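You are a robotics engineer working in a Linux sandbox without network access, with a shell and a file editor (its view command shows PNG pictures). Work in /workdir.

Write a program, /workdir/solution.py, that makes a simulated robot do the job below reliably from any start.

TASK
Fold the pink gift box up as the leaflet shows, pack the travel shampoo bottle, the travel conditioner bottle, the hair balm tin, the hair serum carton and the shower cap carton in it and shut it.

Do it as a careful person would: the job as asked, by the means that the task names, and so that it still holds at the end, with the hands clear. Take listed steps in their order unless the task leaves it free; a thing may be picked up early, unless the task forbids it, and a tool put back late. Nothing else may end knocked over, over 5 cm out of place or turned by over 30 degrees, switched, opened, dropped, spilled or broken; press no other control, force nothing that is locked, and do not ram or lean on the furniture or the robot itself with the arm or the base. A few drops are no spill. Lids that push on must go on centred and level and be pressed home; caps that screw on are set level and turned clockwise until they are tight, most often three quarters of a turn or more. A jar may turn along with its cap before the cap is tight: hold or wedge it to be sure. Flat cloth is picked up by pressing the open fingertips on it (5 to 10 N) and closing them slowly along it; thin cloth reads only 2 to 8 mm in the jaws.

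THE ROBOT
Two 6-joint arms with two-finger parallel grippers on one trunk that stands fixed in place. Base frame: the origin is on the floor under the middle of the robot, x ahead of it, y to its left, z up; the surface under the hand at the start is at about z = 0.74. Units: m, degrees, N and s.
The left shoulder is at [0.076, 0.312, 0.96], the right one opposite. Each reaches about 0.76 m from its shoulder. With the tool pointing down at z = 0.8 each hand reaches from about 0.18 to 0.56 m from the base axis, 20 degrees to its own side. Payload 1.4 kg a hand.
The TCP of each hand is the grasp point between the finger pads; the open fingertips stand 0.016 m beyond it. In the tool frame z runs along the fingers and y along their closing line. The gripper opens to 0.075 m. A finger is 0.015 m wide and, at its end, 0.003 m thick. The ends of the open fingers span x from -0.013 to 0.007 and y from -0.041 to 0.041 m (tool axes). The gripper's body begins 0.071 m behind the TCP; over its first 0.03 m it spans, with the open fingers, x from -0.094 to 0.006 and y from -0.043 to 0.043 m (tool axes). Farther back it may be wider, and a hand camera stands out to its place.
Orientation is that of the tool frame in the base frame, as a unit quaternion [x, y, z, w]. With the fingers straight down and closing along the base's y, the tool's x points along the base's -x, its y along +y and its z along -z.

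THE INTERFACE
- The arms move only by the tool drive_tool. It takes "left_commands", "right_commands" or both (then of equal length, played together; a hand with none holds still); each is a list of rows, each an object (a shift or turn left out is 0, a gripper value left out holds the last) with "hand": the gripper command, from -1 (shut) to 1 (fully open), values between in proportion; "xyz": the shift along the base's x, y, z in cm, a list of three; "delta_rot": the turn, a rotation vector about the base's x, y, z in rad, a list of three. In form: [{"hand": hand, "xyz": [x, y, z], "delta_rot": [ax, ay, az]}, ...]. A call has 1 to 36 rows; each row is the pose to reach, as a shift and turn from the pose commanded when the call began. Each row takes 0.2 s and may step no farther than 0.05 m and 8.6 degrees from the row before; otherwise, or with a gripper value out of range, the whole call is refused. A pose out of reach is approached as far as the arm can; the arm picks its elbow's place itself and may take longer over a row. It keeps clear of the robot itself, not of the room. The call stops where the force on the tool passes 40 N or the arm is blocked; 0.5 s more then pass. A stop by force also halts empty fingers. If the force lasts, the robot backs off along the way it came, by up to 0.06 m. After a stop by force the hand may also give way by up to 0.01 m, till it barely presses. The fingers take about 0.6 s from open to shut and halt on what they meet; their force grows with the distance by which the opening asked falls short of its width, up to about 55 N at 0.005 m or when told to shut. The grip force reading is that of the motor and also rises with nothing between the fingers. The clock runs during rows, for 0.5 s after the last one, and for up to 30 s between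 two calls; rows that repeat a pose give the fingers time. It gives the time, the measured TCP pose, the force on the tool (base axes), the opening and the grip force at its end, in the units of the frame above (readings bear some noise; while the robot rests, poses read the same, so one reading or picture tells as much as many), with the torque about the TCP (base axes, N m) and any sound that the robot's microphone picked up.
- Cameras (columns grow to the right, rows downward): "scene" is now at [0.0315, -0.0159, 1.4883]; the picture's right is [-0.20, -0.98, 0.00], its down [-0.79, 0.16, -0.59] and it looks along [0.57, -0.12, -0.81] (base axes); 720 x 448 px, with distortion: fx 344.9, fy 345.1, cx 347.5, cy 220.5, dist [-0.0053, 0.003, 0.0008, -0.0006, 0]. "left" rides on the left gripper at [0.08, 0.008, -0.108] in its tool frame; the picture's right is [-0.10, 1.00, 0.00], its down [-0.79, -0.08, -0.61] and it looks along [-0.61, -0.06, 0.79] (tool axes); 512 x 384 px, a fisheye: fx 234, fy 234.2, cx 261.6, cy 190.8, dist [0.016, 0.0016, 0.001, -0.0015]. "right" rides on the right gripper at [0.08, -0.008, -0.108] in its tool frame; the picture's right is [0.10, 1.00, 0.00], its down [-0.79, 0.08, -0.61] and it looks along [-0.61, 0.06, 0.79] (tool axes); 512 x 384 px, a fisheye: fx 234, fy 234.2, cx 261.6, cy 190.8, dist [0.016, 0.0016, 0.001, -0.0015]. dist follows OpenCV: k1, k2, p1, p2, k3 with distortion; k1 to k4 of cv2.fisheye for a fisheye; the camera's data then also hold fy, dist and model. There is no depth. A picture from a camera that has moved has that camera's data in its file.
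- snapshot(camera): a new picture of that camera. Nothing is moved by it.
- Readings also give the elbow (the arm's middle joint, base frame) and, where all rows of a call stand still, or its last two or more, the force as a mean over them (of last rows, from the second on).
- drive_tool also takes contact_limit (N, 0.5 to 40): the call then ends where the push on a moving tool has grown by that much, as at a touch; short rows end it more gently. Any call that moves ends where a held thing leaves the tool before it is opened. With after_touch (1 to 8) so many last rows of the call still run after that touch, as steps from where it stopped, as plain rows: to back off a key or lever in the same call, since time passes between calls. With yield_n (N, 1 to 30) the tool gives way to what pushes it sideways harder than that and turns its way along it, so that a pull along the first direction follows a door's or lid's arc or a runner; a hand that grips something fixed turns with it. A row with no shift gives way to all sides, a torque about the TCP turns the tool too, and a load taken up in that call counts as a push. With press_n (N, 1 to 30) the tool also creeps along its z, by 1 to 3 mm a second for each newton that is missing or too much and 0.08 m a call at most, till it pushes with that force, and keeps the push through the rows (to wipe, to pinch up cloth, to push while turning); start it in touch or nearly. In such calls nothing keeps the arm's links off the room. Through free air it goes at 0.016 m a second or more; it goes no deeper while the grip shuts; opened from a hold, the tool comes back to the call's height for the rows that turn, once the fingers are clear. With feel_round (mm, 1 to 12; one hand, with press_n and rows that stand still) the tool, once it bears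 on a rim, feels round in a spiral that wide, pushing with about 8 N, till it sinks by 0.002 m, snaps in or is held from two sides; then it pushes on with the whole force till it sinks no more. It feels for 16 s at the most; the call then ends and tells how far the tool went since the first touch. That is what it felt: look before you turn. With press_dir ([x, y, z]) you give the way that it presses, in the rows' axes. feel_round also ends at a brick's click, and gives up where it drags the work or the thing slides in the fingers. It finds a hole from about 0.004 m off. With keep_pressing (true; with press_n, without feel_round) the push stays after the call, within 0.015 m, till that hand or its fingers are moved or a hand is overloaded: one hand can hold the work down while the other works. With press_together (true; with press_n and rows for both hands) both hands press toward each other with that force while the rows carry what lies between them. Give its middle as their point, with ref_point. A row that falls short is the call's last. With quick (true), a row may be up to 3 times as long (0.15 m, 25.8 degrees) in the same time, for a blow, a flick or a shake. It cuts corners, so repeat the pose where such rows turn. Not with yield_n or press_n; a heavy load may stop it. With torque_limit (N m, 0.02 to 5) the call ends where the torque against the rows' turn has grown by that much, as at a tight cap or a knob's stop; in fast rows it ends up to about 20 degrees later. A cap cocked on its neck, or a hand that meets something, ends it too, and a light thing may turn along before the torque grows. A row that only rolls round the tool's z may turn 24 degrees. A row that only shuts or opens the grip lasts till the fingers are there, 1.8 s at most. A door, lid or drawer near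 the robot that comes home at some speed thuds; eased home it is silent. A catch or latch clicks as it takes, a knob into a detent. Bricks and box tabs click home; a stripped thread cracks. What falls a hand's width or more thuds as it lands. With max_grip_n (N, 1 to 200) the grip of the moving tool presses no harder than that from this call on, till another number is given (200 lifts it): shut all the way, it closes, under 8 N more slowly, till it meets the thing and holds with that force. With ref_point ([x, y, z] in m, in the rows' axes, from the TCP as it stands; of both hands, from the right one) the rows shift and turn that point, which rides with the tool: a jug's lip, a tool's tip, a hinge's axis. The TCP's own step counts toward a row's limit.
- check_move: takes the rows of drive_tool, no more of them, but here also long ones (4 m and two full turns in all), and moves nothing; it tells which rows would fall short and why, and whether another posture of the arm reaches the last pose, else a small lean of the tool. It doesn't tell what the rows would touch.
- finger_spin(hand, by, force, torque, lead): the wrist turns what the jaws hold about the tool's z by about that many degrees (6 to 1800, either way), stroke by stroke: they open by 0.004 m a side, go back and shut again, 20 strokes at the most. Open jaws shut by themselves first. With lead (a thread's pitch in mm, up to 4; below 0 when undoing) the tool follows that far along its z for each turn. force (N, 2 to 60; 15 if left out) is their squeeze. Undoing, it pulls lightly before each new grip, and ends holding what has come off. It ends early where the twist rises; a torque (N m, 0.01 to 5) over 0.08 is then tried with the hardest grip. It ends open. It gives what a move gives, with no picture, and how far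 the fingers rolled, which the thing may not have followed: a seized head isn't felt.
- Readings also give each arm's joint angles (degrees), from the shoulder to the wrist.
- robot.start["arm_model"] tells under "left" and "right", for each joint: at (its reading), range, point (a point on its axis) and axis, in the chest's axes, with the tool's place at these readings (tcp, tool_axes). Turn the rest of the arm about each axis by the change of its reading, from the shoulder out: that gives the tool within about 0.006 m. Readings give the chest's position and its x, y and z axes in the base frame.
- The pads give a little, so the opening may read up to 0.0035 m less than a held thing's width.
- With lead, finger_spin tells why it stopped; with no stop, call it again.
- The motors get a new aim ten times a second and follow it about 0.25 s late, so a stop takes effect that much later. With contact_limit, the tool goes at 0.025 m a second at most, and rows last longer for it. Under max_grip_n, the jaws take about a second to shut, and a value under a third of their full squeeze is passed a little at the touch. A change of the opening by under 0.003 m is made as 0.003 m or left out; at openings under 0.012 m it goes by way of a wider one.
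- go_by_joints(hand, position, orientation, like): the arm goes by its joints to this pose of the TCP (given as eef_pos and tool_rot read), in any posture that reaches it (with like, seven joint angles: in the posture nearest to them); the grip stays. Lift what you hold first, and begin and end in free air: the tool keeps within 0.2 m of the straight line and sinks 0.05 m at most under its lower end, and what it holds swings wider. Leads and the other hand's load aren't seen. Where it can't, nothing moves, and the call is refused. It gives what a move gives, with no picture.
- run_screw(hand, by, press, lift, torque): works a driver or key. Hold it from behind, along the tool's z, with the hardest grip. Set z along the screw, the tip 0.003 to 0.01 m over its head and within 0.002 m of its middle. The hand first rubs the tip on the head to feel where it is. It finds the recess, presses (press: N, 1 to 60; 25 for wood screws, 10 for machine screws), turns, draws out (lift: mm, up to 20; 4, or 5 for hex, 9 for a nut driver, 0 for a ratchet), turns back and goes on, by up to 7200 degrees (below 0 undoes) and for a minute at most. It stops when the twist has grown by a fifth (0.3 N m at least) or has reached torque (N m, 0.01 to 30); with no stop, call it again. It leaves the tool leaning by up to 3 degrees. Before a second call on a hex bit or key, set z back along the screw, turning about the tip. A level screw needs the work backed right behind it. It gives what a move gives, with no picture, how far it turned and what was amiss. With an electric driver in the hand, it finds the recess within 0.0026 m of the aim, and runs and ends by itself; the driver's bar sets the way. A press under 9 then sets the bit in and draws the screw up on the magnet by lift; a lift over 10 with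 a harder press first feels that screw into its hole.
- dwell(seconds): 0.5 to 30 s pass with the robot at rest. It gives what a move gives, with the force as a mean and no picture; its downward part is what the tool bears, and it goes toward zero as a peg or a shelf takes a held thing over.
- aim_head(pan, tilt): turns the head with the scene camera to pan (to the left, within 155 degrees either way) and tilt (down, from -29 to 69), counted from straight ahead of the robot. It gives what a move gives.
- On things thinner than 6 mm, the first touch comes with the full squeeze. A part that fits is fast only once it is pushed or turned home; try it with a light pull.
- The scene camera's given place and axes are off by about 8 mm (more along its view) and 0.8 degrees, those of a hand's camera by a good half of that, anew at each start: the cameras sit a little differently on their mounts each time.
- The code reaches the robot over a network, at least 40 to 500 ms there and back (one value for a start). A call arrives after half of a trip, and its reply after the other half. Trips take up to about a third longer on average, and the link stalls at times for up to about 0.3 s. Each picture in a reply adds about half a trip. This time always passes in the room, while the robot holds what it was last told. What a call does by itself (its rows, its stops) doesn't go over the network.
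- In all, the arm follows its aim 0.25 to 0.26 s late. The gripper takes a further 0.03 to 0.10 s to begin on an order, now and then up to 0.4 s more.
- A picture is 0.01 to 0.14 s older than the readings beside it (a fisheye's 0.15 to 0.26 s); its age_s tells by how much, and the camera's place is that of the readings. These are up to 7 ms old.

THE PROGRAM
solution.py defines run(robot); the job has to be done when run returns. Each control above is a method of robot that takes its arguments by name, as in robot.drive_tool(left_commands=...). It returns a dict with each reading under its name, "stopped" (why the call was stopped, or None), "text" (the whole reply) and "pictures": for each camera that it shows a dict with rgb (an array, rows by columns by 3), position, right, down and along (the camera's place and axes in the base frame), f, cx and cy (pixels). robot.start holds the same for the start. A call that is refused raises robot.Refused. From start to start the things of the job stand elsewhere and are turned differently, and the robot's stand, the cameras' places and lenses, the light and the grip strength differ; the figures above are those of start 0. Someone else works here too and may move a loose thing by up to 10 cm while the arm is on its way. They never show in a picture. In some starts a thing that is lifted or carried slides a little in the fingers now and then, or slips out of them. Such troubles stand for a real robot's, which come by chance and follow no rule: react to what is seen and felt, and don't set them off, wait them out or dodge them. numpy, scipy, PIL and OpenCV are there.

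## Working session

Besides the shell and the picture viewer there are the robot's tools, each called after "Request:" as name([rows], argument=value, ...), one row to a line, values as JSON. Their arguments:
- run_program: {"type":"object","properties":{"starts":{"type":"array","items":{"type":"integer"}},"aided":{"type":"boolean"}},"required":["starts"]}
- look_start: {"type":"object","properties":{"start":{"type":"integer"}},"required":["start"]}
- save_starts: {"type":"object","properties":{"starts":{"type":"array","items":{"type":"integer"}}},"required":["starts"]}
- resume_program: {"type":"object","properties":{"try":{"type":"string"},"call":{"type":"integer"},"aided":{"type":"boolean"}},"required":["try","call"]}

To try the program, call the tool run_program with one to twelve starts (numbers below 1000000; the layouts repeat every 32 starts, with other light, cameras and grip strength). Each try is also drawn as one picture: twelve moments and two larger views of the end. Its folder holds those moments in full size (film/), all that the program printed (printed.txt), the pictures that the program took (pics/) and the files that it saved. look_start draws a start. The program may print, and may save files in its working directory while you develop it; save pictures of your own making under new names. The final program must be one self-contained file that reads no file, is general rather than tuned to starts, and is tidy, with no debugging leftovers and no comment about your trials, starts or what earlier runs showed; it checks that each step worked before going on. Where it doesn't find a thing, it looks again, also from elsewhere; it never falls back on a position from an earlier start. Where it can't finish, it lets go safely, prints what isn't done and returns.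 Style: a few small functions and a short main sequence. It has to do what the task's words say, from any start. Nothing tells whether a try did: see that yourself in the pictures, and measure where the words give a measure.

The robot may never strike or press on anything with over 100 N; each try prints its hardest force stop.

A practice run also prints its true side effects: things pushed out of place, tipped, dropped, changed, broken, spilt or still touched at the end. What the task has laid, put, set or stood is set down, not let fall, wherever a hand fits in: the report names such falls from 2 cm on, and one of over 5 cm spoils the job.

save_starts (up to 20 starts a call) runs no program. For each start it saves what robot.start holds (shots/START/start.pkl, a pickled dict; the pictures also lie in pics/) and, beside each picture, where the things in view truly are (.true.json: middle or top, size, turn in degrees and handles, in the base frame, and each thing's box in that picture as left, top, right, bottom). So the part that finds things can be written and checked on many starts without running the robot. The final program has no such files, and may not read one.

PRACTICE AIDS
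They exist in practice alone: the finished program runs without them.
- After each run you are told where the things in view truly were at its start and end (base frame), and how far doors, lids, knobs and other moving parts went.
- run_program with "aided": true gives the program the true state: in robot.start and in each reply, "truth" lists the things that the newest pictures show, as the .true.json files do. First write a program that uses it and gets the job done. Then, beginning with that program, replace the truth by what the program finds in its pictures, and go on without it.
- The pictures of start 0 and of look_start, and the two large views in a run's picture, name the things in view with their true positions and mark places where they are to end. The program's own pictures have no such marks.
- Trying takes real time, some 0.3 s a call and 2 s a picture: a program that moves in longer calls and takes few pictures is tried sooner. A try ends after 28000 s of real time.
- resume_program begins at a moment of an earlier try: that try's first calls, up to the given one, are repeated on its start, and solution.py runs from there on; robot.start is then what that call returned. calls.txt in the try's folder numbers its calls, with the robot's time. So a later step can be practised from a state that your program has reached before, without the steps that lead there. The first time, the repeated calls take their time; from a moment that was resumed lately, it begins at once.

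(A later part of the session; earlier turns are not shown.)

```bash
cd /workdir && cat src/b_see.py src/d_items.py; cat dev.py; cat tmp/ed.py; cat sm lg
```

```text
# ---------------------------------------------------------------- seeing

HUES = {'pink': (-35, 33), 'purple': (42, 85), 'blue': (115, 160), 'green': (195, 250), 'orange': (275, 322)}


class View:
    """A picture with its camera's pose, sorted into kinds of pixels by their colour beside the table's."""

    def __init__(self, picture, pose=None):
        self.lens = picture
        self.place, self.axes = pose or camera_pose(picture)
        rgb = cv2.GaussianBlur(picture['rgb'].astype(np.float32), (0, 0), .6) + 4
        rgb /= self.table_colour(rgb)
        self.light = rgb.mean(2)
        red, blue = np.log(rgb[..., 0] / rgb[..., 1]), np.log(rgb[..., 2] / rgb[..., 1])
        hue, strength = heading((red + .06, blue - .14)), np.hypot(red + .06, blue - .14)
        self.kind = {name: ((hue - a) % 360 < b - a) & (strength > (.16 if name == 'pink' else .28))
                     & (self.light > .15) for name, (a, b) in HUES.items()}
        plain = np.hypot(red, blue) < .085
        self.kind.update(table=plain & (self.light > .42), dark=self.light < .52, bright=self.light > .52,
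                         white=(strength < .085) & ~plain & (self.light > .85))
        self.rgb = rgb
        self.pinkness = rgb[..., 0] + rgb[..., 2] - 2 * rgb[..., 1]

    def table_colour(self, rgb):
        seen = self.from_above(rgb, grid((.24, .6), (-.45, .3), .006), TABLE).reshape(-1, 3) + 1e-6
        red, blue = np.log(seen[:, 0] / seen[:, 1]), np.log(seen[:, 2] / seen[:, 1])
        beige = (seen.mean(1) > 80) & (red - blue > .13) & (abs(red - .05) < .15) & (blue < -.05)
        return np.median(seen[beige], 0) if beige.sum() > 30 else V(185, 172, 150)

    def pixels(self, points):
        x, y, z = ((points - self.place) @ self.axes).T
        k = self.lens['dist']
        if self.lens['model'] == 'fisheye':
            r = np.hypot(x, y) + 1e-12
            t = np.arctan2(r, z)
            u = np.stack([x, y]) * np.minimum(t, 1.6) * np.polyval([*k[::-1], 1], np.minimum(t, 1.2) ** 2) / r
        else:
            x, y = np.stack([x, y]) / np.maximum(z, .05)
            r2 = x * x + y * y
            u = np.stack([x, y]) * (1 + k[0] * r2 + k[1] * r2 ** 2 + 2 * k[2] * y + 2 * k[3] * x)
            u += np.stack([k[3] * r2, k[2] * r2])
        return u.T * (self.lens['f'], self.lens['fy']) + (self.lens['cx'], self.lens['cy'])

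    def from_above(self, image, places, height):
        """The image as it falls on a level grid of places."""
        points = np.dstack([places, np.full(places.shape[:2], height)])
        u = self.pixels(points.reshape(-1, 3)).reshape(places.shape).astype(np.float32)
        return cv2.remap(image.astype(np.float32), u, None, cv2.INTER_LINEAR)

    def cover(self, shape):
        """The pixels that the shape covers."""
        mask = np.zeros(self.light.shape, np.uint8)
        for points, half in shape:
            for level in (-1, 0, 1):
                cv2.fillPoly(mask, [np.int32(self.pixels(points + level * half) * 16)], 1, shift=4)
        return mask

    def match(self, shape):
        """Pink less table among the pixels that the shape covers."""
        inside = self.cover(shape) > 0
        return int(self.kind['pink'][inside].sum()) - int(self.kind['table'][inside].sum())


def camera_pose(picture):
    return V(*picture['position']), V(picture['right'], picture['down'], picture['along']).T


def grid(xs, ys, step):
    return np.dstack(np.meshgrid(np.arange(*xs, step), np.arange(*ys, step), indexing='ij'))


def sample(image, u, order=0):
    return map_coordinates(image, [u[..., 1], u[..., 0]], order=order)


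def outline(view, shape):
    """For each rim point: its face on the shape's outline, its pixel, the way out, and if it is exposed."""
    parts = []
    for points, half in shape:
        u = view.pixels(points)
        along = np.roll(u, -1, 0) - np.roll(u, 1, 0)
        out = np.c_[along[:, 1], -along[:, 0]] / (norm(along, axis=1)[:, None] + 1e-9)
        out *= np.sign((out * norm(along, axis=1)[:, None] * u).sum())
        face = np.sign(((view.pixels(points + half) - u) * out).sum(1))
        parts.append((face, view.pixels(points + face[:, None] * half), out))
    faces, u, out = zip(*parts)
    u, out = np.concatenate(u), np.concatenate(out)
    return faces, u, out, sample(view.cover(shape), u + 2.5 * out) == 0


def find_edges(u, out, reach, signal, inside, outside):
    """How far out from each pixel the signal drops between the two kinds of pixels; nan where it doesn't."""
    steps = np.arange(-reach - 3, reach + 3.01, .25)
    lines = u[:, None] + steps[:, None] * out[:, None]
    drop = -gaussian_filter1d(sample(signal, lines, 1), 3.5, 1, order=1)[:, 12:-12] * 4
    best = (drop * sample(inside, lines[:, :-24]) * sample(outside, lines[:, 24:])).argmax(1)
    around = np.take_along_axis(drop, np.clip(best[:, None] + (-1, 0, 1), 0, drop.shape[1] - 1), 1)
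    peak = (around[:, 1] > np.maximum(around[:, 0], around[:, 2])) & (around[:, 1] > .025)
    return np.where(peak, steps[12:-12][best], np.nan)


Fit = namedtuple('Fit', 'values information count')


def fit_outline(view, cues, shape_of, guess, spread, reaches):
    """The values, near the guess, at which the outline of shape_of(values) lies on the picture's edges."""
    spread, values = V(*spread), V(*guess)
    for reach in reaches:
        faces, u, out, exposed = outline(view, shape_of(values))
        gap = np.full(len(u), np.nan)
        gap[exposed] = find_edges(u[exposed], out[exposed], reach, *cues)
        found = np.isfinite(gap)
        moved = [np.concatenate([p + f[:, None] * h for f, (p, h) in zip(faces, shape_of(values + d))])
                 for d in np.diag(spread / 100)]
        J = 100 * V(*[((view.pixels(points) - u) * out).sum(1)[found] for points in moved]).T
        step, gap = 0 * values, gap[found]
        for scale in np.geomspace(reach, max(reach / 6, .6), 5):
            weighted = J.T / (1 + ((gap - J @ step) / scale) ** 2) ** 2 / max(1, scale) ** 2
            step = np.linalg.solve(weighted @ J + np.eye(len(step)), weighted @ gap - (values - guess) / spread)
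        values = values + step * spread
    return Fit(values, weighted @ J / np.outer(spread, spread), (abs(gap - J @ step) < 1).sum())


def box_cues(view):
    return view.pinkness, view.kind['pink'], view.kind['table']


def refit_camera(view, cues, shape, spread, reaches):
    """Correct the view's pose by a shape whose place is known. The fit's values are a shift and a turn."""
    place = view.place

    def seen(v):
        return [((points - place - v[:3]) @ turn(v[3:]) + place, half) for points, half in shape]

    fit = fit_outline(view, cues, seen, np.zeros(6), np.repeat(spread, 3), reaches)
    view.place, view.axes = place + fit.values[:3], turn(fit.values[3:]) @ view.axes
    return fit


def paint(layers, places):
    """A template on a grid of places from (outline, colour) layers, on a ground of the first colour."""
    step = places[1, 0, 0] - places[0, 0, 0]
    image = np.zeros((*places.shape[:2], len(layers[0][1])), np.uint8) + np.uint8(layers[0][1])
    for corners, colour in layers[1:]:
        corners = (V(*corners)[:, :2] - places[0, 0])[:, ::-1] / step
        cv2.fillPoly(image, [np.int32(corners * 16)], colour, shift=4)
    return np.float32(image)


def best_match(view, image, height, centre, reach, step, template_of, yaws, method):
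    """Score, x, y and yaw of the level template that suits the image best, within reach of the centre."""
    found = []
    for yaw in yaws:
        Q = Rz(yaw)[:2, :2]
        template, own = template_of(Q)
        places = grid(*[(own[0, 0, i] - reach, own[-1, -1, i] + reach) for i in (0, 1)], step)
        score = cv2.matchTemplate(view.from_above(image, places @ Q.T + centre, height), template, method)
        at = np.unravel_index(score.argmax(), score.shape)
        found.append((score[at], *(centre + Q @ (places[at] - own[0, 0])), yaw))
    return max(found)


def search_box(view, folds, near, yaws):
    """Score and rough pose of the box, folded so far, within 0.3 m of a pose."""
    own = grid((-.17, .17), (-.37, .21), .008)
    eye = Rz(-near[2]) @ (view.place - (*near[:2], 0))
    shadows = [eye + (points - eye) * (eye[2] - TABLE) / (eye[2] - points[:, 2:])
               for points, _ in box_shape(NONE, folds)]
    template = paint([(None, (0,))] + [(points, (1,)) for points in shadows], own)
    score, *pose = best_match(view, view.kind['pink'] * 1. - view.kind['table'], TABLE, near[:2], .3, .008,
                              lambda Q: (template, own), near[2] + yaws, cv2.TM_CCORR)
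    return score, V(*pose)


def find_blank(view):
    """The flat blank's pose, or None."""
    score, pose = search_box(view, {}, V(.45, -.15, 0), np.arange(-180, 180, 4))
    fit = fit_outline(view, box_cues(view), lambda v: box_shape(v, {}), pose, (.02, .02, 5), (10, 5, 3, 3))
    return fit.values if score > 450 and fit.count > 30 else None


def measure_box(view, pose, folds, names):
    """The pose of the partly folded box and the angles of the named panels, starting from what is believed."""
    def shape(v):
        return box_shape(v[:3], {**folds, **dict(zip(names, v[3:]))})

    def merit(v):
        return view.match(shape(v)) - abs(v - believed) @ np.r_[600, 600, 1, [.3] * len(names)]

    def refined(v):
        for i in range(3, len(v)):
            v = max([v] + [np.r_[v[:i], angle, v[i + 1:]] for angle in range(0, 130, 12)], key=merit)
        return fit_outline(view, box_cues(view), shape, v, (.01, .01, 3) + (8,) * len(names), (6, 4, 2, 2)).values

    believed = np.r_[pose, [folds.get(name, 0) for name in names]]
    elsewhere = np.r_[search_box(view, folds, pose, np.arange(-40, 41, 4))[1], believed[3:]]
    best = max(refined(believed), refined(elsewhere), key=merit)
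    return best[:3], dict(zip(names, best[3:]))


def likely_spots(view, item, places, top):
    """Up to three places with much of an item's colour."""
    def blurred(kind, size):
        return cv2.GaussianBlur(view.from_above(view.kind[kind], places, top), (0, 0), size / .003)

    score = blurred(item.colour, .013) - .015
    if item.colour == 'white':
        score += blurred('table', .035) + blurred('pink', .035) - blurred('white', .035) - .6
        score -= 8 * sum(blurred(colour, .012) for colour in HUES if colour != 'pink')
    peaks = (score > 0) & (score == cv2.dilate(score, np.ones((25, 25))))
    return places[peaks][np.argsort(-score[peaks])[:3]]


def match_item(view, item, spot, top):
    """Score, x, y and yaw of an item near this spot, its top at this height."""
    own = grid(*[(-size / 2 - .009, size / 2 + .01) for size in (item.length, item.width)], .0015)
    sides = (view.place[:2] - spot) / (view.place[2] - top + .02) * (.008 if item.colour == 'white' else .02)
    contrast = V((2, -2, 0), (0, -2, 2), (1 / 3, 1 / 3, 1 / 3)).T

    def template(Q):
        layers = [(V(*item.body) + k * sides @ Q, tuple(.7 * V(*item.paint))) for k in (1, .5)]
        layers += [(item.body, item.paint)] + [(corners, (120, 127, 143)) for corners in item.labels]
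        return np.float32(cv2.GaussianBlur(paint([(None, (82, 82, 82))] + layers, own), (0, 0), 1) @ contrast), own

    image, best = np.float32(view.rgb @ contrast), (0, *spot, 0)
    for reach, turns in ((.04, np.arange(0, 360, 12)), (.008, np.arange(-10, 11, 2))):
        best = best_match(view, image, top, V(*best[1:3]), reach, .0015, template, best[3] + turns,
                          cv2.TM_CCOEFF_NORMED)
    return best


def find_items(view, centre=(.45, .1), reach=.4, top=TOP):
    """The x, y and yaw of each item that is seen within reach of the centre."""
    places = centre + grid((-reach, reach), (-reach, reach), .003)
    matches = [(match_item(view, item, spot, top), name) for name, item in ITEMS.items()
               for spot in likely_spots(view, item, places, top)]
    found = {}
    for (score, *pose), name in sorted(matches, reverse=True):
        if (score > (.76 if ITEMS[name].colour == 'white' else .62) and name not in found
                and all(norm(other[:2] - pose[:2]) > .03 for other in found.values())):
            found[name] = V(*pose)
    return found




# ---------------------------------------------------------------- handling the items (left hand)

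GRASP_HIGH, CARRY_HIGH, ITEM_GRIP = .009, .078, 25
TABLE_TOP = grid((.15, .85), (-.2, .55), .004)


def in_the_way(name, pose):
    corners = V(*centred(ITEMS[name].length, ITEMS[name].width)) @ Rz(pose[2])[:2, :2].T + pose[:2]
    return any(x < .63 and y < .13 for x, y in corners)


def distance(places):
    return norm(places[..., :2] - foot(1)[:2], axis=-1)


def look_for(rig, names):
    """Where the items lie, and the table's bare places: from the scene camera, and if need be from the hand's."""
    rig.park('left')
    view = rig.view()
    found = find_items(view)
    bare = cv2.medianBlur(np.uint8(view.from_above(view.kind['table'], TABLE_TOP, TABLE + .01) > .5), 3)
    for x, y in ((.35, .28), (.5, .25), (.5, .05), (.33, .05)):
        if any(name not in found for name in names):
            tip = V(x, y, .17)
            axes = rig.leaning('left', tip, down(heading(foot(1) - tip)))
            rig.travel('left', at(tip, axes, OPEN), WORLD, hold=1)
            found = {**find_items(rig.view('left')), **found}
    return found, bare


def free_spot(name, bare):
    """A clear place on the table for an item, out of the box's way and in easy reach."""
    item, (x, y) = ITEMS[name], np.moveaxis(TABLE_TOP, 2, 0)
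    for margins in ((.06, .035), (.04, .02), (.025, .01)):
        clear = cv2.erode(bare, np.ones(np.int32((V(item.width, item.length) + margins) / .004)), borderValue=0)
        good = (clear > 0) & (x > .3) & (x < .53) & (y > .145 + item.length / 2) & (y < .4)
        if good.any():
            return V(*TABLE_TOP[good][(y + x / 2)[good].argmin()], -90)
    raise Stuck(f'there is no room to lay the {name} aside')


def drag_goal(pose, bare):
    """The place in easy reach to which an item can be slid by the shortest and clearest way."""
    room = cv2.distanceTransform(bare, cv2.DIST_L2, 3) * .004
    x, y = np.moveaxis(TABLE_TOP, 2, 0)
    goals = TABLE_TOP[(distance(TABLE_TOP) < .46) & (x > .38) & (y > 0) & (y < .33)
                      & (norm(TABLE_TOP - pose[:2], axis=2) > .025)]
    tight = np.maximum(.06 - sample(room, (np.linspace(pose[:2], goals, 12) - TABLE_TOP[0, 0])[..., ::-1] / .004), 0)
    return goals[(norm(goals - pose[:2], axis=1) + 4 * tight.mean(0) + 4 * tight[-1]).argmin()]


def grasp_axes(rig, name, pose, place):
    """Tool axes that take an item across its width and can lay it at the place; None if there are none."""
    def reached(spot, azimuth, lean):
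        return all(rig.arms['left'].reaches(V(*spot[:2], TABLE + high), Rz(azimuth) @ down(0, lean))
                   for high in (GRASP_HIGH, CARRY_HIGH))

    home = heading(foot(1)[:2] - pose[:2])
    along = home + wrap(pose[2] - home, 180)
    azimuths = home + V(0, 45, -45) if ITEMS[name].colour == 'white' else (along, along - np.sign(along - home) * 180)
    for lean, azimuth in itertools.product((0, 6, 12, 18, 24), azimuths):
        if reached(pose, azimuth, lean) and reached(place, place[2] + 180, lean):
            return Rz(azimuth) @ down(0, lean)
    return None


def reaching(rig, spot, high, force=NONE):
    """The shut left hand over a spot, its camera to one side so that it can lean far."""
    axes = rig.leaning('left', V(*spot, .045), down(heading(foot(1)[:2] - spot) - 85))
    return at(V(*spot, high), axes, 0, force)


def slide_item(rig, name, pose, goal):
    """Slide an item toward the goal with the fingertips on its top. They creep, so they start at its far edge."""
    item, way = ITEMS[name], (goal - pose[:2]) / norm(goal - pose[:2])
    along, across = abs(Rz(-pose[2])[:2, :2] @ way) + 1e-6
    half = min(item.length / along * (.7 if len(item.labels) > 1 else 1), item.width / across, item.length) / 2
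    behind = min(.005 if item.colour == 'white' else half - .011, .722 - distance(pose))
    stroke = min(max(3.5 * (behind + half - .012), .03), 1.15 * norm(goal - pose[:2]))
    start = pose[:2] - behind * way
    rig.move(WORLD, step=.015, left=[reaching(rig, start, .04), reaching(rig, start, .028),
                                     reaching(rig, start, .02, -4 * Z)])
    if abs(rig.lag('left')[2]) > .009:
        stroke = 0
    else:
        rig.move(WORLD, step=.01, left=[reaching(rig, start + d * way, .02, (*1.5 * way, -4))
                                        for d in np.linspace(0, stroke, 4)])
    rig.withdraw('left', .04 * Z)
    return pose + (*.85 * stroke * way, 0)


def holds(rig, name):
    return -.006 < rig.opening('left') - ITEMS[name].width < .004


def pick(rig, name, pose, bare, place):
    """Take an item and lift it. Gives how far the tool leans toward its camera, or None without the item."""
    bare = bare | (norm(TABLE_TOP - pose[:2], axis=2) < ITEMS[name].length / 2 + .02)
    for _ in range(10):
        axes = grasp_axes(rig, name, pose, place)
        nearer = foot(1)[:2] + (pose[:2] - foot(1)[:2]) * min(1, .66 / distance(pose))
        over = reaching(rig, nearer, CARRY_HIGH) if axes is None else at(V(*pose[:2], CARRY_HIGH), axes, OPEN)
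        rig.travel('left', over, WORLD, CARRY_HIGH, hold=1)
        last, pose = pose, find_items(rig.view('left'), pose[:2], .14).get(name)
        if pose is None:
            return None
        if norm(pose[:2] - last[:2]) < .025:
            if axes is not None:
                return grasp(rig, name, pose, Rz(wrap(pose[2] - last[2], 180) * (ITEMS[name].colour != 'white')) @ axes)
            pose = slide_item(rig, name, pose, drag_goal(pose, bare))
    return None


def grasp(rig, name, pose, axes):
    grip = min(ITEMS[name].width + .024, OPEN)
    rig.move(WORLD, left=[at(V(*pose[:2], high), axes, grip) for high in (.05, .03, GRASP_HIGH)], step=.02)
    rig.set_grip('left', 0, ITEM_GRIP)
    if holds(rig, name) and rig.move(WORLD, left=[at(V(*pose[:2], CARRY_HIGH))], step=.025, max_grip_n=ITEM_GRIP):
        if holds(rig, name):
            return -np.degrees(np.arcsin(axes[2, 0]))
    let_go(rig, name)
    return None


def let_go(rig, name, margin=.02):
    rig.set_grip('left', max(ITEMS[name].width, rig.opening('left')) + margin, 200)
    here = rig.pose('left', WORLD)[0]
    rig.move(WORLD, left=[at(V(*here[:2], max(here[2], CARRY_HIGH)))], step=.025)


def put(rig, name, place, lean, floor=0, margin=.02):
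    """Set the held item down at a place, or just beside if it meets something. False if it was lost on the way."""
    for x, y in ((0, 0), (0, .006), (0, -.006), (-.007, 0), (.005, 0), (0, 0)):
        for high, step in ((CARRY_HIGH, .035), (floor + GRASP_HIGH, .015)):
            if holds(rig, name):
                rig.move(place, left=[at(V(x, y, high), down(180, -lean))], step=step, max_grip_n=ITEM_GRIP)
        if not holds(rig, name) or (not rig.stopped and rig.lag('left')[2] < .009):
            break
    carried = holds(rig, name)
    let_go(rig, name, margin)
    return carried


def make_room(rig):
    """Lay aside the items that lie where the box will be folded."""
    for _ in range(10):
        found, bare = look_for(rig, ITEMS)
        names = [name for name in found if in_the_way(name, found[name])]
        if not names:
            return True
        name = min(names, key=lambda name: distance(found[name]))
        spot = free_spot(name, bare)
        lean = pick(rig, name, found[name], bare, spot)
        if lean is not None:
            put(rig, name, spot, lean)
    return False


def is_packed(rig, pose):
    return np.all(abs(Rz(-rig.box[2])[:2, :2] @ (pose[:2] - rig.box[:2])) < .08)


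def place_for(rig, name):
    return rig.box + Rz(rig.box[2]) @ (*ITEMS[name].place, 0)


def pack(rig):
    """Put the items into the open box, the nearest first. One that has slipped from the hand is sought anew."""
    for _ in range(10):
        left = [name for name in ITEMS if name not in rig.packed]
        found, bare = look_for(rig, left) if left else ({}, None)
        rig.packed.update(name for name in left if name in found and is_packed(rig, found[name]))
        names = [name for name in found if name not in rig.packed]
        if not names:
            break
        name = min(names, key=lambda name: distance(found[name]))
        lean = pick(rig, name, found[name], bare, place_for(rig, name))
        if lean is not None:
            locate(rig)
            if put(rig, name, place_for(rig, name), lean, 2 * HALF, .005):
                rig.packed.add(name)
    return len(rig.packed) == len(ITEMS)


# ================================================================ practice logging
import pickle, sys, time as _time, traceback, base64
LOG=open('log.txt','w')
def log(*a): print(*a,file=LOG,flush=True)
np.set_printoptions(precision=1,suppress=True,linewidth=220)
SHORT={'right side':'RS','left side':'LS','right front ear':'RF','left front ear':'LF','right back ear':'RB','left back ear':'LB','front wall':'FW','wall top':'WT','inner wall':'IW','back wall':'BW','lid':'LID','right lid wing':'RW','left lid wing':'LW','lid flap':'FL'}
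MINE={'near side':'RS','far side':'LS','near front ear':'RF','far front ear':'LF','near back ear':'RB','far back ear':'LB','front':'FW','top':'WT','inner':'IW','back':'BW','lid':'LID','near wing':'RW','far wing':'LW','flap':'FL'}
D=dict(n=0,T={},shown={},t0=_time.time(),frames={})
def ints(v): return '['+' '.join(str(int(round(x))) for x in v)+']'
def dump(*x):
    with open('data.pkl','ab') as f: pickle.dump(x,f)
def _where():
    f=[x for x in traceback.extract_stack() if x.filename==_where.__code__.co_filename and not x.name.startswith('_') and x.name not in('run','call','play','move','<module>','<lambda>','<listcomp>')]
    return '>'.join(x.name for x in f[-2:])+f':{f[-1].lineno}' if f else ''
def _truth(rig,reply):
    out=[]; S=D['shown']
    for t in reply.get('truth',[]):
        k=t['name'].replace('pink gift box','box').replace('box ',''); D['T'][k]=t
        if k=='box':
            v=V(*(V(*t['centre'])-placed(rig.box)[0])@placed(rig.box)[1]*1000,wrap(t['yaw']-180-rig.box[2]),t['tilt'])
            if abs(v-S.get(k,99)).max()>1.4: S[k]=v; out.append('box'+ints(v))
        elif k in SHORT and 'now' in t:
            if abs(t['now']-S.get(k,0))>1.9: S[k]=t['now']; out.append(f"{SHORT[k]}{t['now']:.0f}")
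        elif k in ITEMS:
            v=V(*(V(*t['centre'])-(0,0,.75))*1000,t['yaw'],t['tilt'])
            if abs(v-S.get(k,999)).max()>2.5: S[k]=v; out.append(ITEMS[k].colour+ints(v))
    return ' '.join(out)
_call=Rig.call
def _logged(rig,control,**a):
    D['n']+=1
    try: reply=_call(rig,control,**a)
    except rig.robot.Refused as e: log(D['n'],_where(),'REFUSED',str(e)[:150]); D['n']-=1; raise
    hands=[h for h in SIDE if h+'_commands' in a or a.get('hand')==h]; Q=placed(rig.box)[1]
    s=' '.join(f"{h[0]}{ints(rig.lag(h)*1000)}a{norm(rotvec(rig.pose(h,WORLD)[1]@rig.arms[h].aim[1].T)):.0f}F{ints(-Q.T@rig.reply[h+'_contact_force'])}o{rig.opening(h)*1000:.0f}" for h in hands)
    notes=[l[:110] for l in reply['text'].split('\n') if re.search('heard|short',l)]+(['STOP '+reply['stopped'][:80]] if reply.get('stopped') else [])
    log(D['n'],f"{rig.reply['time']:.0f}s",_where(),a.get('camera',''),s,'|',_truth(rig,reply),*notes)
    return reply
Rig.call=_logged
def _spy(name,show):
    f=globals()[name]
    def _g(*a,**k):
        r=f(*a,**k); m=show(r,*a,**k)
        if m: log('  =',name,m)
        return r
    globals()[name]=_g
def _items(r,view,*a,**k):
    return ' '.join(ITEMS[n].colour+(ints([*(p[:2]-D['T'][n]['centre'][:2])*1000,wrap(p[2]-D['T'][n]['yaw'],180)*(ITEMS[n].colour!='white')]) if n in D['T'] else ints(p*(1000,1000,1))) for n,p in r.items()) or 'none'
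_spy('find_items',_items)
def _cal(r,rig,hand,*a):
    arm=rig.arms[hand]; dump('cal',hand,arm.errors,arm.sightings); res=[]
    for q,place,axes,W in arm.sightings:
        p,R=arm.camera(q); res.append(f"{'f' if q is None else ''}{norm(p-place)*1000:.0f}/{norm(rotvec(R@axes.T)):.1f}")
    return f"{hand} {arm.errors} "+' '.join(res)
_spy('calibrate',_cal)
_spy('refit_camera',lambda r,*a:f"{ints(r.values[:3]*1000)} {r.values[3:]} n{r.count}")
if 'locate' in globals():
    def _loc(r,rig,*names,**k):
        t=D['T'].get('box')
        if not t: return f"{rig.box*(1000,1000,1)} "+' '.join(f"{MINE[n]}{rig.folds[n]:.0f}" for n in names)
        inv={v:k for k,v in SHORT.items()}; dump('loc',D['n'],rig.box,dict(rig.folds),names,D['T'],rig.scene)
        return 'err'+ints([*(rig.box[:2]-t['centre'][:2])@Rz(rig.box[2])[:2,:2]*1000,wrap(rig.box[2]+180-t['yaw'])])+' '+' '.join(f"{MINE[n]}{rig.folds[n]:.0f}/{D['T'].get(inv[MINE[n]],{}).get('now',-99):.0f}" for n in names)
    _spy('locate',_loc)
_spy('recognise',lambda r,rig,*a:f'{r} {a[r]}')
_init=Rig.__init__
def _start(rig,robot):
    _init(rig,robot); D['rig']=rig
    STEPS[:]=STEPS[:LAST]
    if robot.start['time']>1:
        STATE,first,last=STATES[min(STATES,key=lambda t:abs(t-robot.start['time']))]; STEPS[:]=_ALL[first:last]
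        s=pickle.loads(base64.b64decode(STATE)); D['n']=s.pop('n')
        for h,a in s.pop('arms').items(): rig.arms[h].__dict__.update(a)
        rig.__dict__.update(s)
    log(_truth(rig,robot.start))
Rig.__init__=_start
def _step(i,n,f):
    def _g(rig):
        s={k:v for k,v in rig.__dict__.items() if k not in('robot','reply','arms')}
        dump('state',i,D['n'],pickle.dumps({**s,'n':D['n'],'arms':{h:a.__dict__ for h,a in rig.arms.items()}}))
        log(f"== {i} {n} call {D['n']} robot {rig.reply['time']:.0f}s real {_time.time()-D['t0']:.0f}s"); r=f(rig)
        inv={v:k for k,v in SHORT.items()}; log('== ->',bool(r),' '.join(f"{k}{D['T'][inv[k]]['now']:.0f}" for k in MINE.values() if abs(D['T'].get(inv[k],{}).get('now',0))>1.5)); return r
    return _g
_ALL=[(n,_step(i,n,f)) for i,(n,f) in enumerate(STEPS)]; STEPS=list(_ALL)
_run=run
def run(robot):
    try: _run(robot)
    except Exception as e: print(repr(e),[f.lineno for f in traceback.extract_tb(e.__traceback__)]); log('CRASH',traceback.format_exc())
    log(f"== end robot {D['rig'].reply['time']:.0f}s real {_time.time()-D['t0']:.0f}s from {_time.strftime('%X',_time.gmtime(D['t0']))}")
def sub(f,a,b):
    f='/workdir/'+(f if '.' in f else __import__('glob').glob(f'/workdir/src/{f}_*.py')[0][9:]); s=open(f).read(); assert s.count(a)==1,(a,s.count(a)); open(f,'w').write(s.replace(a,b))
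def cut(f,a,z,b):
    "replace from a up to (not including) z; z=None: to the end"
    f='/workdir/'+(f if '.' in f else __import__('glob').glob(f'/workdir/src/{f}_*.py')[0][9:]); s=open(f).read(); assert s.count(a)==1,(a,s.count(a)); i=s.index(a); j=len(s) if z is None else s.index(z,i+1); open(f,'w').write(s[:i]+b+s[j:])
#!/usr/bin/env python3
"""./sm RUN: steps of each start, tersely"""
import sys,glob,re
for d in sorted(glob.glob(f'runs/{sys.argv[1]}*_start*'),key=lambda d:int(d.split('start')[1].split('_')[0])):
    out=[]; prev={}; k=None
    for l in open(d+'/log.txt'):
        if m:=re.match(r'== (\d+) ',l): k=m[1]; out.append(f'|{k}')
        elif l.startswith('== ->'):
            now=dict(re.findall(r'([A-Z]+)(-?\d+)',l[11:])); ch=[a+b for a,b in now.items() if abs(int(b)-int(prev.get(a,0)))>9 or (a in('RW','LW','FL') and abs(int(b)-int(prev.get(a,0)))>3)]; prev=now
            out.append(('' if 'True' in l else 'FAIL ')+' '.join(ch))
        elif l.startswith('== end'): out.append(' '.join(l.split()[1:6]))
        elif 'STOP' in l: out.append('S' if 'left the tool' not in l else 's')
        elif 'REFUSED' in l: out.append('R')
        elif 'out of reach' in l: out.append('o')
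        elif 'CRASH' in l: out.append('CRASH')
    print(d.split('/')[1],re.sub(r' +',' ',' '.join(out)).replace(' |','|'))
#!/bin/bash
# ./lg RUN START FROM [TO]: the log of steps FROM..TO-1, tersely
t=${4:-$(($3+1))}
awk -v a="$3" -v b="$t" '/^== [0-9]+ /{on=($2>=a && $2<b)} on' runs/$1*_start$2/log.txt | sed -E 's/([a-z_]+|<[a-z]*>)>//; s/ +/ /g; s/ real [0-9]+s//; s/^([0-9]+) [0-9]+s /\1 /; s/(left|right) hand out of reach, approached as far as the arm can: row [0-9]+ \(row [0-9]+: (the arm would )?(.{14}).{0,25}/\1:\3 /g; s/^([0-9]+) ([a-z_]{6})[a-z_]*:/\1 \2/; s/a[0-3]F/F/g; s/ \| ?$//' | grep -vE '^[0-9]+ [a-z_:0-9]+ (scene|left|right)$|^[0-9]+ (travel|withdr)[0-9]+ [lr]\[-?[0-4] -?[0-4] -?[0-4]\]F[^|]*$'
```

```bash
cd /workdir && ./sm 069; ./lg 069 11 8 | head -50; grep -n "def roll_front_wall" -A45 old/src_068/f_fold.py
```

```text
069_start8 |0|1|2|3|4 LS82|5 RS83|6 LF94|7 RF92|8 FW90 WT81 IW98|9 RB94|10 LB88|11 S BW16 LID56 FL-35|12 LID44 LW64|13 RW65|14 FAIL|14 FAIL|14 FAIL|14 FAIL end robot 574s real 1317s
069_start9 |0|1|2|3|4 LS84|5 RS84|6 LF94|7 RF93|8 s FW90 WT83 IW96|9 RB94|10 LB89|11 BW15 LID49 FL-51|12 LW65|13 RW65|14 FAIL|14 FAIL|14 FAIL|14 FAIL end robot 754s real 1509s
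069_start10 |0|1|2|3|4 LS83|5 RS83|6 LF93|7 RF92|8 s FW90 WT82 IW97|9 RB94|10 o LB89|11 S FAIL BW70 LID50|11 S FAIL|11 S FAIL|11 S FAIL end robot 755s real 1609s
069_start11 |0|1|2|3|4 FAIL LS16|4 LS82|5 RS83|6 LF98|7 RF92|8 FAIL FW90 WT70 IW108|8 s FAIL FW50 WT52 IW64|8 FAIL WT36|8 FAIL FW36 WT24 IW56 end robot 596s real 1303s
069_start12 |0|1|2|3|4 o R S o R S o R S S S S S S FAIL|4 LS83|5 RS84|6 LF95|7 RF92|8 s FW90 WT82 IW97|9 RB93|10 LB88|11 FAIL BW17 LID41 FL-48|11 FL-54|12 LW65|13 RW65|14 FAIL|14 FAIL|14 FAIL|14 FAIL end robot 839s real 1774s
069_start13 |0|1|2|3|4 LS82|5 RS83|6 LF94|7 RF93|8 FAIL FW90 WT70 IW108|8 FAIL FW49 WT50 IW64|8 FW90 WT81 IW98|9 RB93|10 LB88|11 FAIL BW68 LID66 FL-47|11 BW26 FL-54|12 LID34 LW65|13 RW66|14 FAIL|14 FAIL|14 FAIL|14 FAIL end robot 838s real 1794s
069_start14 |0|1|2|3|4 LS83|5 RS84|6 LF94|7 RF92|8 FW90 WT81 IW98|9 RB94|10 o o o LB86|11 FAIL BW15 LID41 FL-51|11|12 LW65|13 RW66|14 FAIL|14 FAIL|14 FAIL|14 FAIL end robot 864s real 1659s
069_start15 |0|1|2|3|4 FAIL LS15|4 LS83|5 RS83|6 LF95|7 RF92|8 FW90 WT81 IW98|9 RB93|10 LB87|11 FAIL BW45 LID93 FL-54|11 BW58|12 LID41 LW65|13 RW65|14 FAIL|14 FAIL BW19|14 FAIL|14 FAIL end robot 725s real 1523s
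069_start16 |0|1|2|3|4 S LS82|5 RS83|6 LF94|7 RF92|8 FAIL FW90 WT70 IW108|8 FAIL FW45 WT52 IW64|8 FAIL|8 FAIL end robot 498s real 1130s
069_start17 |0|1 s|2|3|4 LS83|5 RS83|6 LF94|7 RF93|8 FAIL FW90 WT70 IW108|8 s FAIL|8 FAIL|8 FAIL FW49 WT51 IW65 end robot 638s real 1364s
069_start18 |0|1|2|3 end robot 320s real 727s
069_start19 |0|1|2|3|4 LS83|5 RS83|6 LF94|7 RF91|8 FAIL FW90 WT70 IW108|8 FAIL FW46 WT53 IW64|8 FAIL|8 FAIL end robot 580s real 1233s
== 8 fold the front wall call 191 robot 395s
192 lift_f1307 l[3 2 1]F[2 0 0]o0 r[4 0 3]F[0 0 -4]o2 | box[3 4 14 -1 6] BW3 LID4
193 lift_f1309 l[3 -4 3]F[-1 -2 1]o0 | box[3 1 13 -1 6]
194 lift_f1310 l[2 -7 1]F[-1 -1 2]o0 r[0 -2 1]F[-1 3 -18]o2 | box[1 0 2 -1 1] IW5 WT6 FW11 BW0 LID-0
195 lift_f1311 l[2 -2 0]F[-2 -2 0]o0 | IW8 WT9 FW53 LS80
196 lift_f1314 l[1 -3 -2]F[-1 -2 1]o0 | IW6 WT6 FW80
197 lift_f1314 l[0 6 2]F[2 -5 -3]o40 | IW12 WT14 FW91 RF97
198 lift_f1314 l[1 3 4]F[-1 -1 -6]o60 | WT44 IW14 RF106
199 lift_f1314 l[1 1 4]F[0 -1 -6]o60 | WT67 IW22 RF102 LS85
200 roll_f1321 l[1 -5 2]F[2 -1 -6]o44 | WT96 IW26 LF93 RF93 LS90
201 roll_f1321 l[1 -9 -3]F[2 0 -4]o34 | IW47 LF91 RF91
202 roll_f1321 l[1 -7 -9]F[3 -4 -3]o26 | IW62 FW89
203 roll_f1322 l[2 -7 -12]F[2 -2 3]o9 | IW109 WT71
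204 roll_f1324 l[3 -3 -12]F[-3 3 4]o9
205 set_gr633 l[0 -1 -6]F[1 -1 0]o31 | LS88
206 roll_f1326 l[3 0 1]F[-3 2 1]o31
207 press_1335 l[0 0 4]F[-2 1 -6]o10
208 press_1336 l[0 -1 1]F[-2 2 -15]o10
209 press_1337 l[-2 0 -1]F[-2 1 0]o10
210 press_1335 l[-1 -1 3]F[2 -1 -4]o10
211 press_1336 l[-2 -2 0]F[1 -1 -14]o10
212 press_1337 l[1 -1 3]F[1 -1 0]o10
213 press_1335 l[-1 0 1]F[0 0 -5]o10
214 press_1336 l[-1 1 -1]F[0 -1 -12]o10
215 press_1337 l[-2 1 -6]F[-3 2 0]o10
216 press_1338 l[-1 1 -3]F[-3 2 0]o38
== -> False RS90 LS88 RF90 LF90 RB-6 FW90 WT70 IW108
217 releas1063 r[1 1 3]F[0 1 -1]o2 | box[2 3 2 -2 0]
218 set_gr633 r[-6 0 3]F[2 0 -3]o35 | box[7 3 1 -2 0]
219 releas1065 r[-2 0 -3]F[0 1 0]o35 | IW63 WT51 FW51 LF88 RS84 RF88 LS83
220 stand_1123 l[-1 -1 0]F[0 0 0]o38 r[1 1 -1]F[0 1 -1]o35
221 stand_1123 l[-2 1 -4]F[1 -1 2]o38 r[-2 -1 -2]F[1 0 0]o35
222 stand_1123 l[0 0 -1]F[-2 3 0]o38 r[2 1 -1]F[0 -1 -1]o35
 = locate err[-3 -4 2] 
== 8 fold the front wall call 225 robot 443s
226 travel660 r[-3 -1 -1]F[1 0 0]o38 | box[3 4 2 -2 0]
 = locate err[-7 -4 2] 
228 take:1085 r[-1 0 2]F[0 0 -6]o38 | box[7 4 1 -2 0]
229 set_gr633 r[2 0 2]F[0 0 -4]o2 | RS89
230 take:1087 r[0 0 2]F[-2 -1 -13]o2
 = locate err[-5 -4 1] 
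 = recognise 1 {'front': 52, 'top': 56, 'inner': 56}
233 travel660 l[3 0 1]F[-1 -1 0]o75 | box[4 4 1 -1 0]
234 fold_f1351 l[2 -4 10]F[2 -3 -5]o44 | WT44 IW55 FW91 LF111 RF95
235 roll_f1321 l[3 -5 4]F[-2 0 -6]o44 | IW75 WT47 LF105 RF92 LS92
236 roll_f1321 l[3 -8 10]F[1 -2 -10]o35 | IW95 WT37 LF101 RF98
237 roll_f1321 l[2 -2 -9]F[-1 1 0]o26 | box[6 4 2 -2 0] IW90 FW88 WT69 LF89 RF90 LS88 STOP stopped in row 1 (left hand): the held thing left the tool; the commanded pose i
238 roll_f1321 l[1 -4 -12]F[0 -3 -5]o28 r[2 -2 1]F[0 0 -22]o2 | IW88
239 settle640 l[1 -4 -11]F[-2 0 -4]o28
240 roll_f1322 l[1 -3 -12]F[-1 -1 3]o8 | box[5 2 4 -2 2] IW111
```

```bash
cd /workdir && ls old/src_068; grep -n "def lift_front_wall" -A75 old/src_068/f_fold.py | head -110; for s in 14 15; do ./lg 069 $s 8 | sed -n 10,22p; done; ls runs | tail -30
```

```text
a_model.py
b_see.py
c_rig.py
d_items.py
e_hold.py
f_fold.py
g_shut.py
h_main.py
177:def lift_front_wall(rig):
178-    """Tip the box to get a finger under the inner wall's edge, and stand the front wall up."""
179-    def at_edge(front, roll, force):
180-        return on_inner_wall(front, roll, .0465, 22, 0, force, .017)
181-
182-    rig.move(step=.025, right=[holding(rig), holding(rig, pitch=7, up=.003)],
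183-             left=[at(V(0, .15, .09), down(180, 0, 22), 0), at(V(0, .21, .06)), at(V(0, .21, .012))])
184-    rig.move(step=.008, left=[at_edge(13, 4, (-2, 0)), at_edge(13, 4, (-3, 0))])
185-    rig.move(left=[at_edge(13, 6, (-3, 1))], right=[holding(rig), holding(rig, (0, 2, -18))])
186-    rig.move(step=.012, left=[at_edge(30, 20, (-3, 1)), at_edge(50, 30, (-3, 0))])
187-    for stage in ((70, 36, .034, 22, 0, (-3, -1)), (88, 45, .034, 22, .04, (-2.5, -3)),
188-                  (90, 72, .034, 22, .06, (-1.5, -5))):
189-        rig.move(step=.01, left=[on_inner_wall(*stage)])
190-
191-
192-def fold_front_wall(rig):
193-    """Roll the front wall over the ears, pinch it, and press till the inner wall's two tabs click home."""
194-    take(rig, 'near side', FLAT_PLACE)
195-    if rig.folds.get('front', 0) < 20:
196-        lift_front_wall(rig)
197-    else:
198-        rig.travel('left', at(V(0, .135, .052), down(180, 0, 35), OPEN))
199-        rig.move(step=.01, left=[at(V(0, .07, .054), force=-2 * Y)])
200-    for stage in ((90, 100, .034, 22, .06, (-1, -6)), (90, 130, .036, 18, .044, (-1, -7)),
201-                  (90, 150, .038, 8, .034, (-2, -8)), (90, 155, .04, 0, .028, (-3, -8))):
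202-        rig.move(step=.01, left=[on_inner_wall(*stage)])
203-    rig.clicks = 0
204-    rig.move(hold=3, left=[at(V(0, EAR_Y, .018), grip=0, force=-3 * Y)])
205-    if pinches(rig, 'front'):
206-        rig.move(hold=6, left=[at(force=(0, -2, -press)) for press in (8, 15, 22)])
207-    rig.move(left=[at(V(0, EAR_Y, .02))])
208-    rig.set_grip('left', .03)
209-    rig.move(left=[at(V(0, EAR_Y, .07))])
210-    rig.folds.update(front=90, top=90, inner=90)
211-    if rig.clicks < 2:
212-        press_front_wall(rig)
213-    if rig.clicks < 2:
214-        rig.folds.update(front=50, top=50, inner=50)
215-        return False
216-    rig.folds.update({name: 90 for name in PANELS if 'side' in name or 'front' in name})
217-    return True
218-
219-
220-def press_front_wall(rig):
221-    top = V(0, .081, .052)
222-    rig.move(step=.02, left=[at(top + .02 * Z, down(120, 0, -2), 0), at(top + .006 * Z), at(top, force=-3 * Z)])
223-    rig.move(left=[at(top, force=-16 * Z)])
224-    rig.move(left=[at(top), at(top + .04 * Z, down(180), .04)])
225-
226-
227-def fold_back_ear(rig, s):
228-    if rig.held and rig.held[0] != 'front':
229-        release(rig)
230-        rig.move(right=[at(V(-.09, -.12, .1), down(200, 0, -10))])
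231-    take(rig, 'front', FLAT_PLACE)
232-    return sweep_ear(rig, 'right', s, -1, down(125, 5, 0) if s < 0 else down(110, 5, -14))
233-
234-
235-def on_lid(back, lid, along):
236-    """A point of the lid's outer face with the back wall and the lid at these angles, the ways in and along."""
237-    def way(angle):
238-        return V(0, -cos(angle), sin(angle))
239-
240-    inward, ahead = way(back + lid + 90), way(back + lid)
241-    return V(0, BACK_Y, HALF) + WALL * way(back) + along * ahead - HALF * inward, inward, ahead
242-
243-
244-def behind_lid(back, lid, lean, push=0, thrust=0, up=0, along=.167, gap=0):
245-    """The shut fingers behind the lid. They push across it, and thrust along it toward its crease."""
246-    point, inward, ahead = on_lid(back, lid, along)
247-    axes = down(180, -110 * max(point[2] - .03, 0), lean)
248-    lever = jaw(axes, Y) * (.003 + .22 * up) - up * axes[:, 2]
249-    return touching(point - .02 * X - gap * inward, lever, axes, 0, push * inward - thrust * ahead)
250-
251-
252-def raise_back_wall(rig):
247 roll_f1321 l[1 -5 6]F[1 -1 -6]o44 | WT91 IW23 LF94 RF96 LS90
248 roll_f1321 l[1 -8 -3]F[2 0 -5]o32 | IW49 FW88 WT97 LF90 RF90
249 roll_f1321 l[2 -6 -10]F[-2 0 -3]o27 | IW61
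250 roll_f1322 l[2 -6 -12]F[-2 -1 4]o8 | box[2 2 4 0 2] IW109 WT71 RS92
251 roll_f1324 l[2 -2 -13]F[-4 4 4]o8
252 set_gr633 l[-2 0 -8]F[-1 1 0]o30 | box[1 3 1 0 0] IW104 WT75
253 roll_f1326 l[-2 0 -4]F[1 0 0]o30
254 press_1335 l[-1 2 1]F[0 0 -4]o10 | WT81 IW98 heard: click, click
255 press_1336 l[-1 3 -1]F[1 -1 -12]o10
256 press_1337 l[-1 2 -5]F[3 -2 0]o10
257 press_1338 l[-2 -1 -3]F[-3 2 0]o38
== -> True RS90 LS89 RF90 LF90 RB-2 FW90 WT81 IW98
220 roll_f1321 l[0 -5 12]F[1 -3 -10]o44 | WT86 IW16 LF100 RF100 LS90
221 roll_f1321 l[0 -10 0]F[1 -1 -5]o32 | IW46 WT97 LF92 RF92
222 roll_f1321 l[0 -8 -7]F[1 -3 -4]o28 | IW59
223 roll_f1322 l[1 -7 -9]F[-3 0 0]o8 | IW109 WT72 LF90 RF90
224 roll_f1324 l[1 -3 -11]F[4 1 3]o8
225 set_gr633 l[-4 0 -9]F[0 0 0]o30 | IW105 WT74
226 roll_f1326 l[2 0 -1]F[-3 1 1]o30
227 press_1335 l[1 0 2]F[-2 1 -4]o10 | WT80 IW99
228 press_1336 l[-1 -1 -1]F[1 -2 -12]o10 | heard: click, click
229 press_1337 l[-2 4 -7]F[0 0 1]o10
230 press_1338 l[-2 0 -3]F[0 0 -1]o38
== -> True RS90 LS89 RF90 LF90 RB-5 FW90 WT81 IW98
064_start3
064_start5
065_start0
066_start0
067_start0
067_start1
067_start2
067_start3
067_start4
067_start5
068_start0
068_start1
068_start2
068_start3
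068_start4
068_start5
068_start6
068_start7
069_start10
069_start11
069_start12
069_start13
069_start14
069_start15
069_start16
069_start17
069_start18
069_start19
069_start8
069_start9
```

```bash
cd /workdir && grep -n "def raise_back_wall" -A24 old/src_068/f_fold.py; ./sm 068; ./lg 068 1 11; ./lg 069 12 4 | head -24
```

```text
252:def raise_back_wall(rig):
253-    """Tip the box to get a finger under the flap's edge, and stand the back wall and the lid up."""
254-    def at_edge(back, lid, *forces):
255-        return behind_lid(back, lid, -35, *forces, up=.035, along=LID + FLAP)
256-
257-    take(rig, 'front', FLAT_PLACE)
258-    rig.move(left=[holding(rig), holding(rig, pitch=-12, up=.002)],
259-             right=[at(V(0, -.2, .12), down(180, 0, -30), 0), at(V(-.02, -.36, .1), down(180, 0, -35)),
260-                    at(V(-.02, -.36, .012))])
261-    rig.move(step=.012, right=[at_edge(7, 4, 0, 1.5), at_edge(7, 4, 0, 2.5)])
262-    rig.move(left=[holding(rig), holding(rig, (0, -1, -12))], right=[at_edge(7, 4, .5, 2.5)])
263-    rig.move(step=.025, right=[at_edge(25, 15, .7, 2), at_edge(42, 28, .8, 1.5), behind_lid(55, 40, -30, 1, .5),
264-                               behind_lid(64, 48, -25, 1)], hold=5)
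265-    rig.move(step=.025, hold=15, right=[behind_lid(60, 35, -25, 1, along=.1), behind_lid(70, 25, -20, 1, along=.05),
266-                                        behind_lid(80, 15, -15, 2, along=.01), behind_lid(92, 10, -12, 5, along=-.01)])
267-    rig.move(right=[behind_lid(80, 15, -20, along=.01), behind_lid(55, 20, -40, along=.03, gap=.01),
268-                    behind_lid(45, 20, -40, along=.05, gap=.03), behind_lid(45, 20, -40, along=.22, gap=.03),
269-                    at(V(0, -.28, .24), down(180, -18, -35))])
270-    rig.folds.update(back=39, lid=13)
271-    locate(rig, 'back', 'lid')
272-    return rig.folds['back'] + rig.folds['lid'] > 35
273-
274-
275-def roll_wing(rig, s):
276-    """Pinch a wing of the standing lid from above and roll it over."""
068_start0 |0|1|2|3|4 FAIL LS14|4 LS81|5 RS83|6 LF93|7 RF92|8 s FAIL FW90 WT70 IW108|8 s FAIL LS69 FW51 WT28 IW50|8 s s FAIL FW27|8 FAIL end robot 600s real 1179s
068_start1 |0|1|2|3|4 LS83|5 RS83|6 LF94|7 RF92|8 s FW89 WT87 IW92|9 RB93|10 LB89|11 BW40 LID12|12 LW66|13 RW65|14 S FL60|15 LW75|16|17|18 o|19 FAIL BW58 LID20 FL64|19 o end robot 942s real 1966s
068_start2 |0|1|2|3|4 FAIL LS12|4 LS84|5 RS83|6 LF95|7 RF93|8 s FW90 WT82 IW97|9 RB94|10 LB88|11 BW39|12 LW66|13 RW66|14 FL66|15 LW75|16 RW73|17 BW4|18|19 FAIL BW56 LID20|19 S end robot 993s real 1970s
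068_start3 |0|1 s|2|3|4 LS84|5 RS83|6 LF96|7 RF92|8 s FW90 WT82 IW97|9 RB94|10 LB87|11 BW41 LID18|12 LW66|13 RW66|14 LID5 FL66|15 LW97|16 RW78|17 BW3|18 S|19 FAIL BW58 LID18|19 S S S S S S end robot 1051s real 2076s
068_start4 |0|1|2|3|4 LS83|5 RS83|6 LF94|7 RF92|8 s FAIL FW90 WT79 IW100|8|9 RB93|10 LB88|11 BW39|12 LW65|13 RW65|14 FL65|15 LW95|16 RW76|17 BW4|18 S|19 FAIL BW58 LID20|19 end robot 910s real 1975s
068_start5 |0|1|2|3|4 FAIL LS15|4 LS82|5 RS83|6 LF92|7 RF93|8 s FW90 WT82 IW97|9 RB92|10 LB89|11 BW41 LID20|12 LW65|13 RW66|14 LID5 FL65|15 LW93|16 RW75|17|18 FAIL|18 FAIL|18 FAIL|18 FAIL end robot 902s real 1808s
068_start6 |0|1|2|3|4 LS83|5 RS84|6 LF94|7 RF93|8 s FW90 WT81 IW98|9 RB93|10 LB89|11 BW40 LID20|12 LW66|13 RW66|14 LID6 FL66|15 LW96|16 RW81|17 BW4|18 FAIL|18 FAIL|18 FAIL|18 FAIL end robot 968s real 1975s
068_start7 |0|1|2|3|4 LS84|5 RS83|6 LF94|7 RF91|8 FW90 WT82 IW97|9 RB94|10 LB87|11 BW43 LID106|12 end robot 494s real 1053s
== 11 raise the back wall call 250 robot 514s
251 raise_1363 l[-4 4 -6]F[-1 1 1]o9 r[0 1 2]F[0 0 -1]o0 | box[6 10 22 -1 10] IW94
252 raise_1366 r[-3 10 1]F[1 -1 0]o0
253 raise_1367 l[-5 5 -8]F[0 -1 -10]o9 r[-3 9 2]F[0 0 1]o0 | box[7 9 1 -1 0] LID7
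254 raise_1368 r[6 4 6]F[0 1 -2]o0 | LID31
255 raise_1370 r[4 8 10]F[0 5 -5]o0 | BW91 LID15 LB92
256 raise_1372 r[0 3 0]F[1 -1 0]o0 | LID12 BW40
 = locate err[-6 -5 0] BW37/40 LID14/12
== -> True RS89 LS89 RF90 LF90 RB93 LB92 FW90 WT87 IW94 BW40 LID12
== 4 fold the far side call 130 robot 309s
 = locate err[-5 -2 0] 
134 fold_f1225 l[0 2 -1]F[0 1 -24]o0
135 lever_1195 r[-1 -2 1]F[2 1 -4]o60
136 lever_1196 l[2 2 -1]F[5 -1 -22]o0 r[-4 2 1]F[-8 3 -4]o61
137 lever_1197 l[1 2 -1]F[4 -1 -23]o0 r[-3 2 1]F[-6 3 -3]o60 | box[-20 3 66 0 44] RS43 LS6 BW12 LID5
138 lever_1199 l[2 2 -1]F[5 -1 -22]o0 r[-54 1 97]a10F[-6 3 -4]o61 | box[-16 2 60 0 39] RS39 right:meet the other 
139 settle640 REFUSED it found no way there; nothing moved
139 settle640 r[3 -3 0]F[1 0 0]o60 | box[6 2 5 0 2] RS2 BW0 LS1 LID0
140 lever_1205 l[-4 9 2]F[0 0 -3]o0 r[-55 1 91]a11F[1 1 0]o60 | box[1 5 5 0 2] RS5 STOP stopped in row 3 (left hand): the force on the tool passed its limit at 42 N (th
141 settle640 r[0 0 0]F[0 -1 0]o60
142 lever_1195 r[-3 0 2]F[1 0 -3]o60 | box[2 5 3 0 1] RS3
143 settle640 l[0 0 1]F[0 0 0]o0
144 lever_1196 l[-3 9 -2]F[4 -1 -23]o0 r[-8 4 2]F[-6 3 -3]o60 | RS1
145 lever_1197 l[-4 9 -2]F[4 -1 -24]o0 r[0 6 -10]F[-8 1 -2]o60 | box[-22 5 63 0 42] LS6 RS41 FW2 BW13 LID6 right:meet the other 
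146 settle640 REFUSED it found no way there; nothing moved
146 settle640 r[3 0 1]F[-2 -1 0]o60 | box[2 5 6 0 3] RS2 FW0 LS0 BW0 LID0
147 lever_1205 l[-11 20 5]a6F[0 -1 -1]o0 r[-62 2 96]a11F[0 -1 -1]o60 | box[0 7 3 -1 1] RS6 STOP stopped in row 3 (left hand): the force on the tool passed its limit at 42 N (th
148 settle640 r[0 1 0]F[-1 0 -1]o60 | box[4 3 4 0 2]
149 lever_1195 r[-1 -1 2]F[3 0 -4]o60 | RS3
150 settle640 l[2 -2 0]F[-1 1 -1]o0 | box[3 4 2 0 0]
151 lever_1196 l[-8 15 -1]a4F[4 -1 -23]o0 r[-6 4 2]F[-7 3 -3]o61 | RS1
152 lever_1197 l[-8 15 -1]a4F[4 -2 -24]o0 r[3 6 -11]F[-6 1 -3]o60 | box[-19 5 63 0 41] LS5 RS40 BW12 LID5 right:meet the other 
153 settle640 REFUSED it found no way there; nothing moved
```

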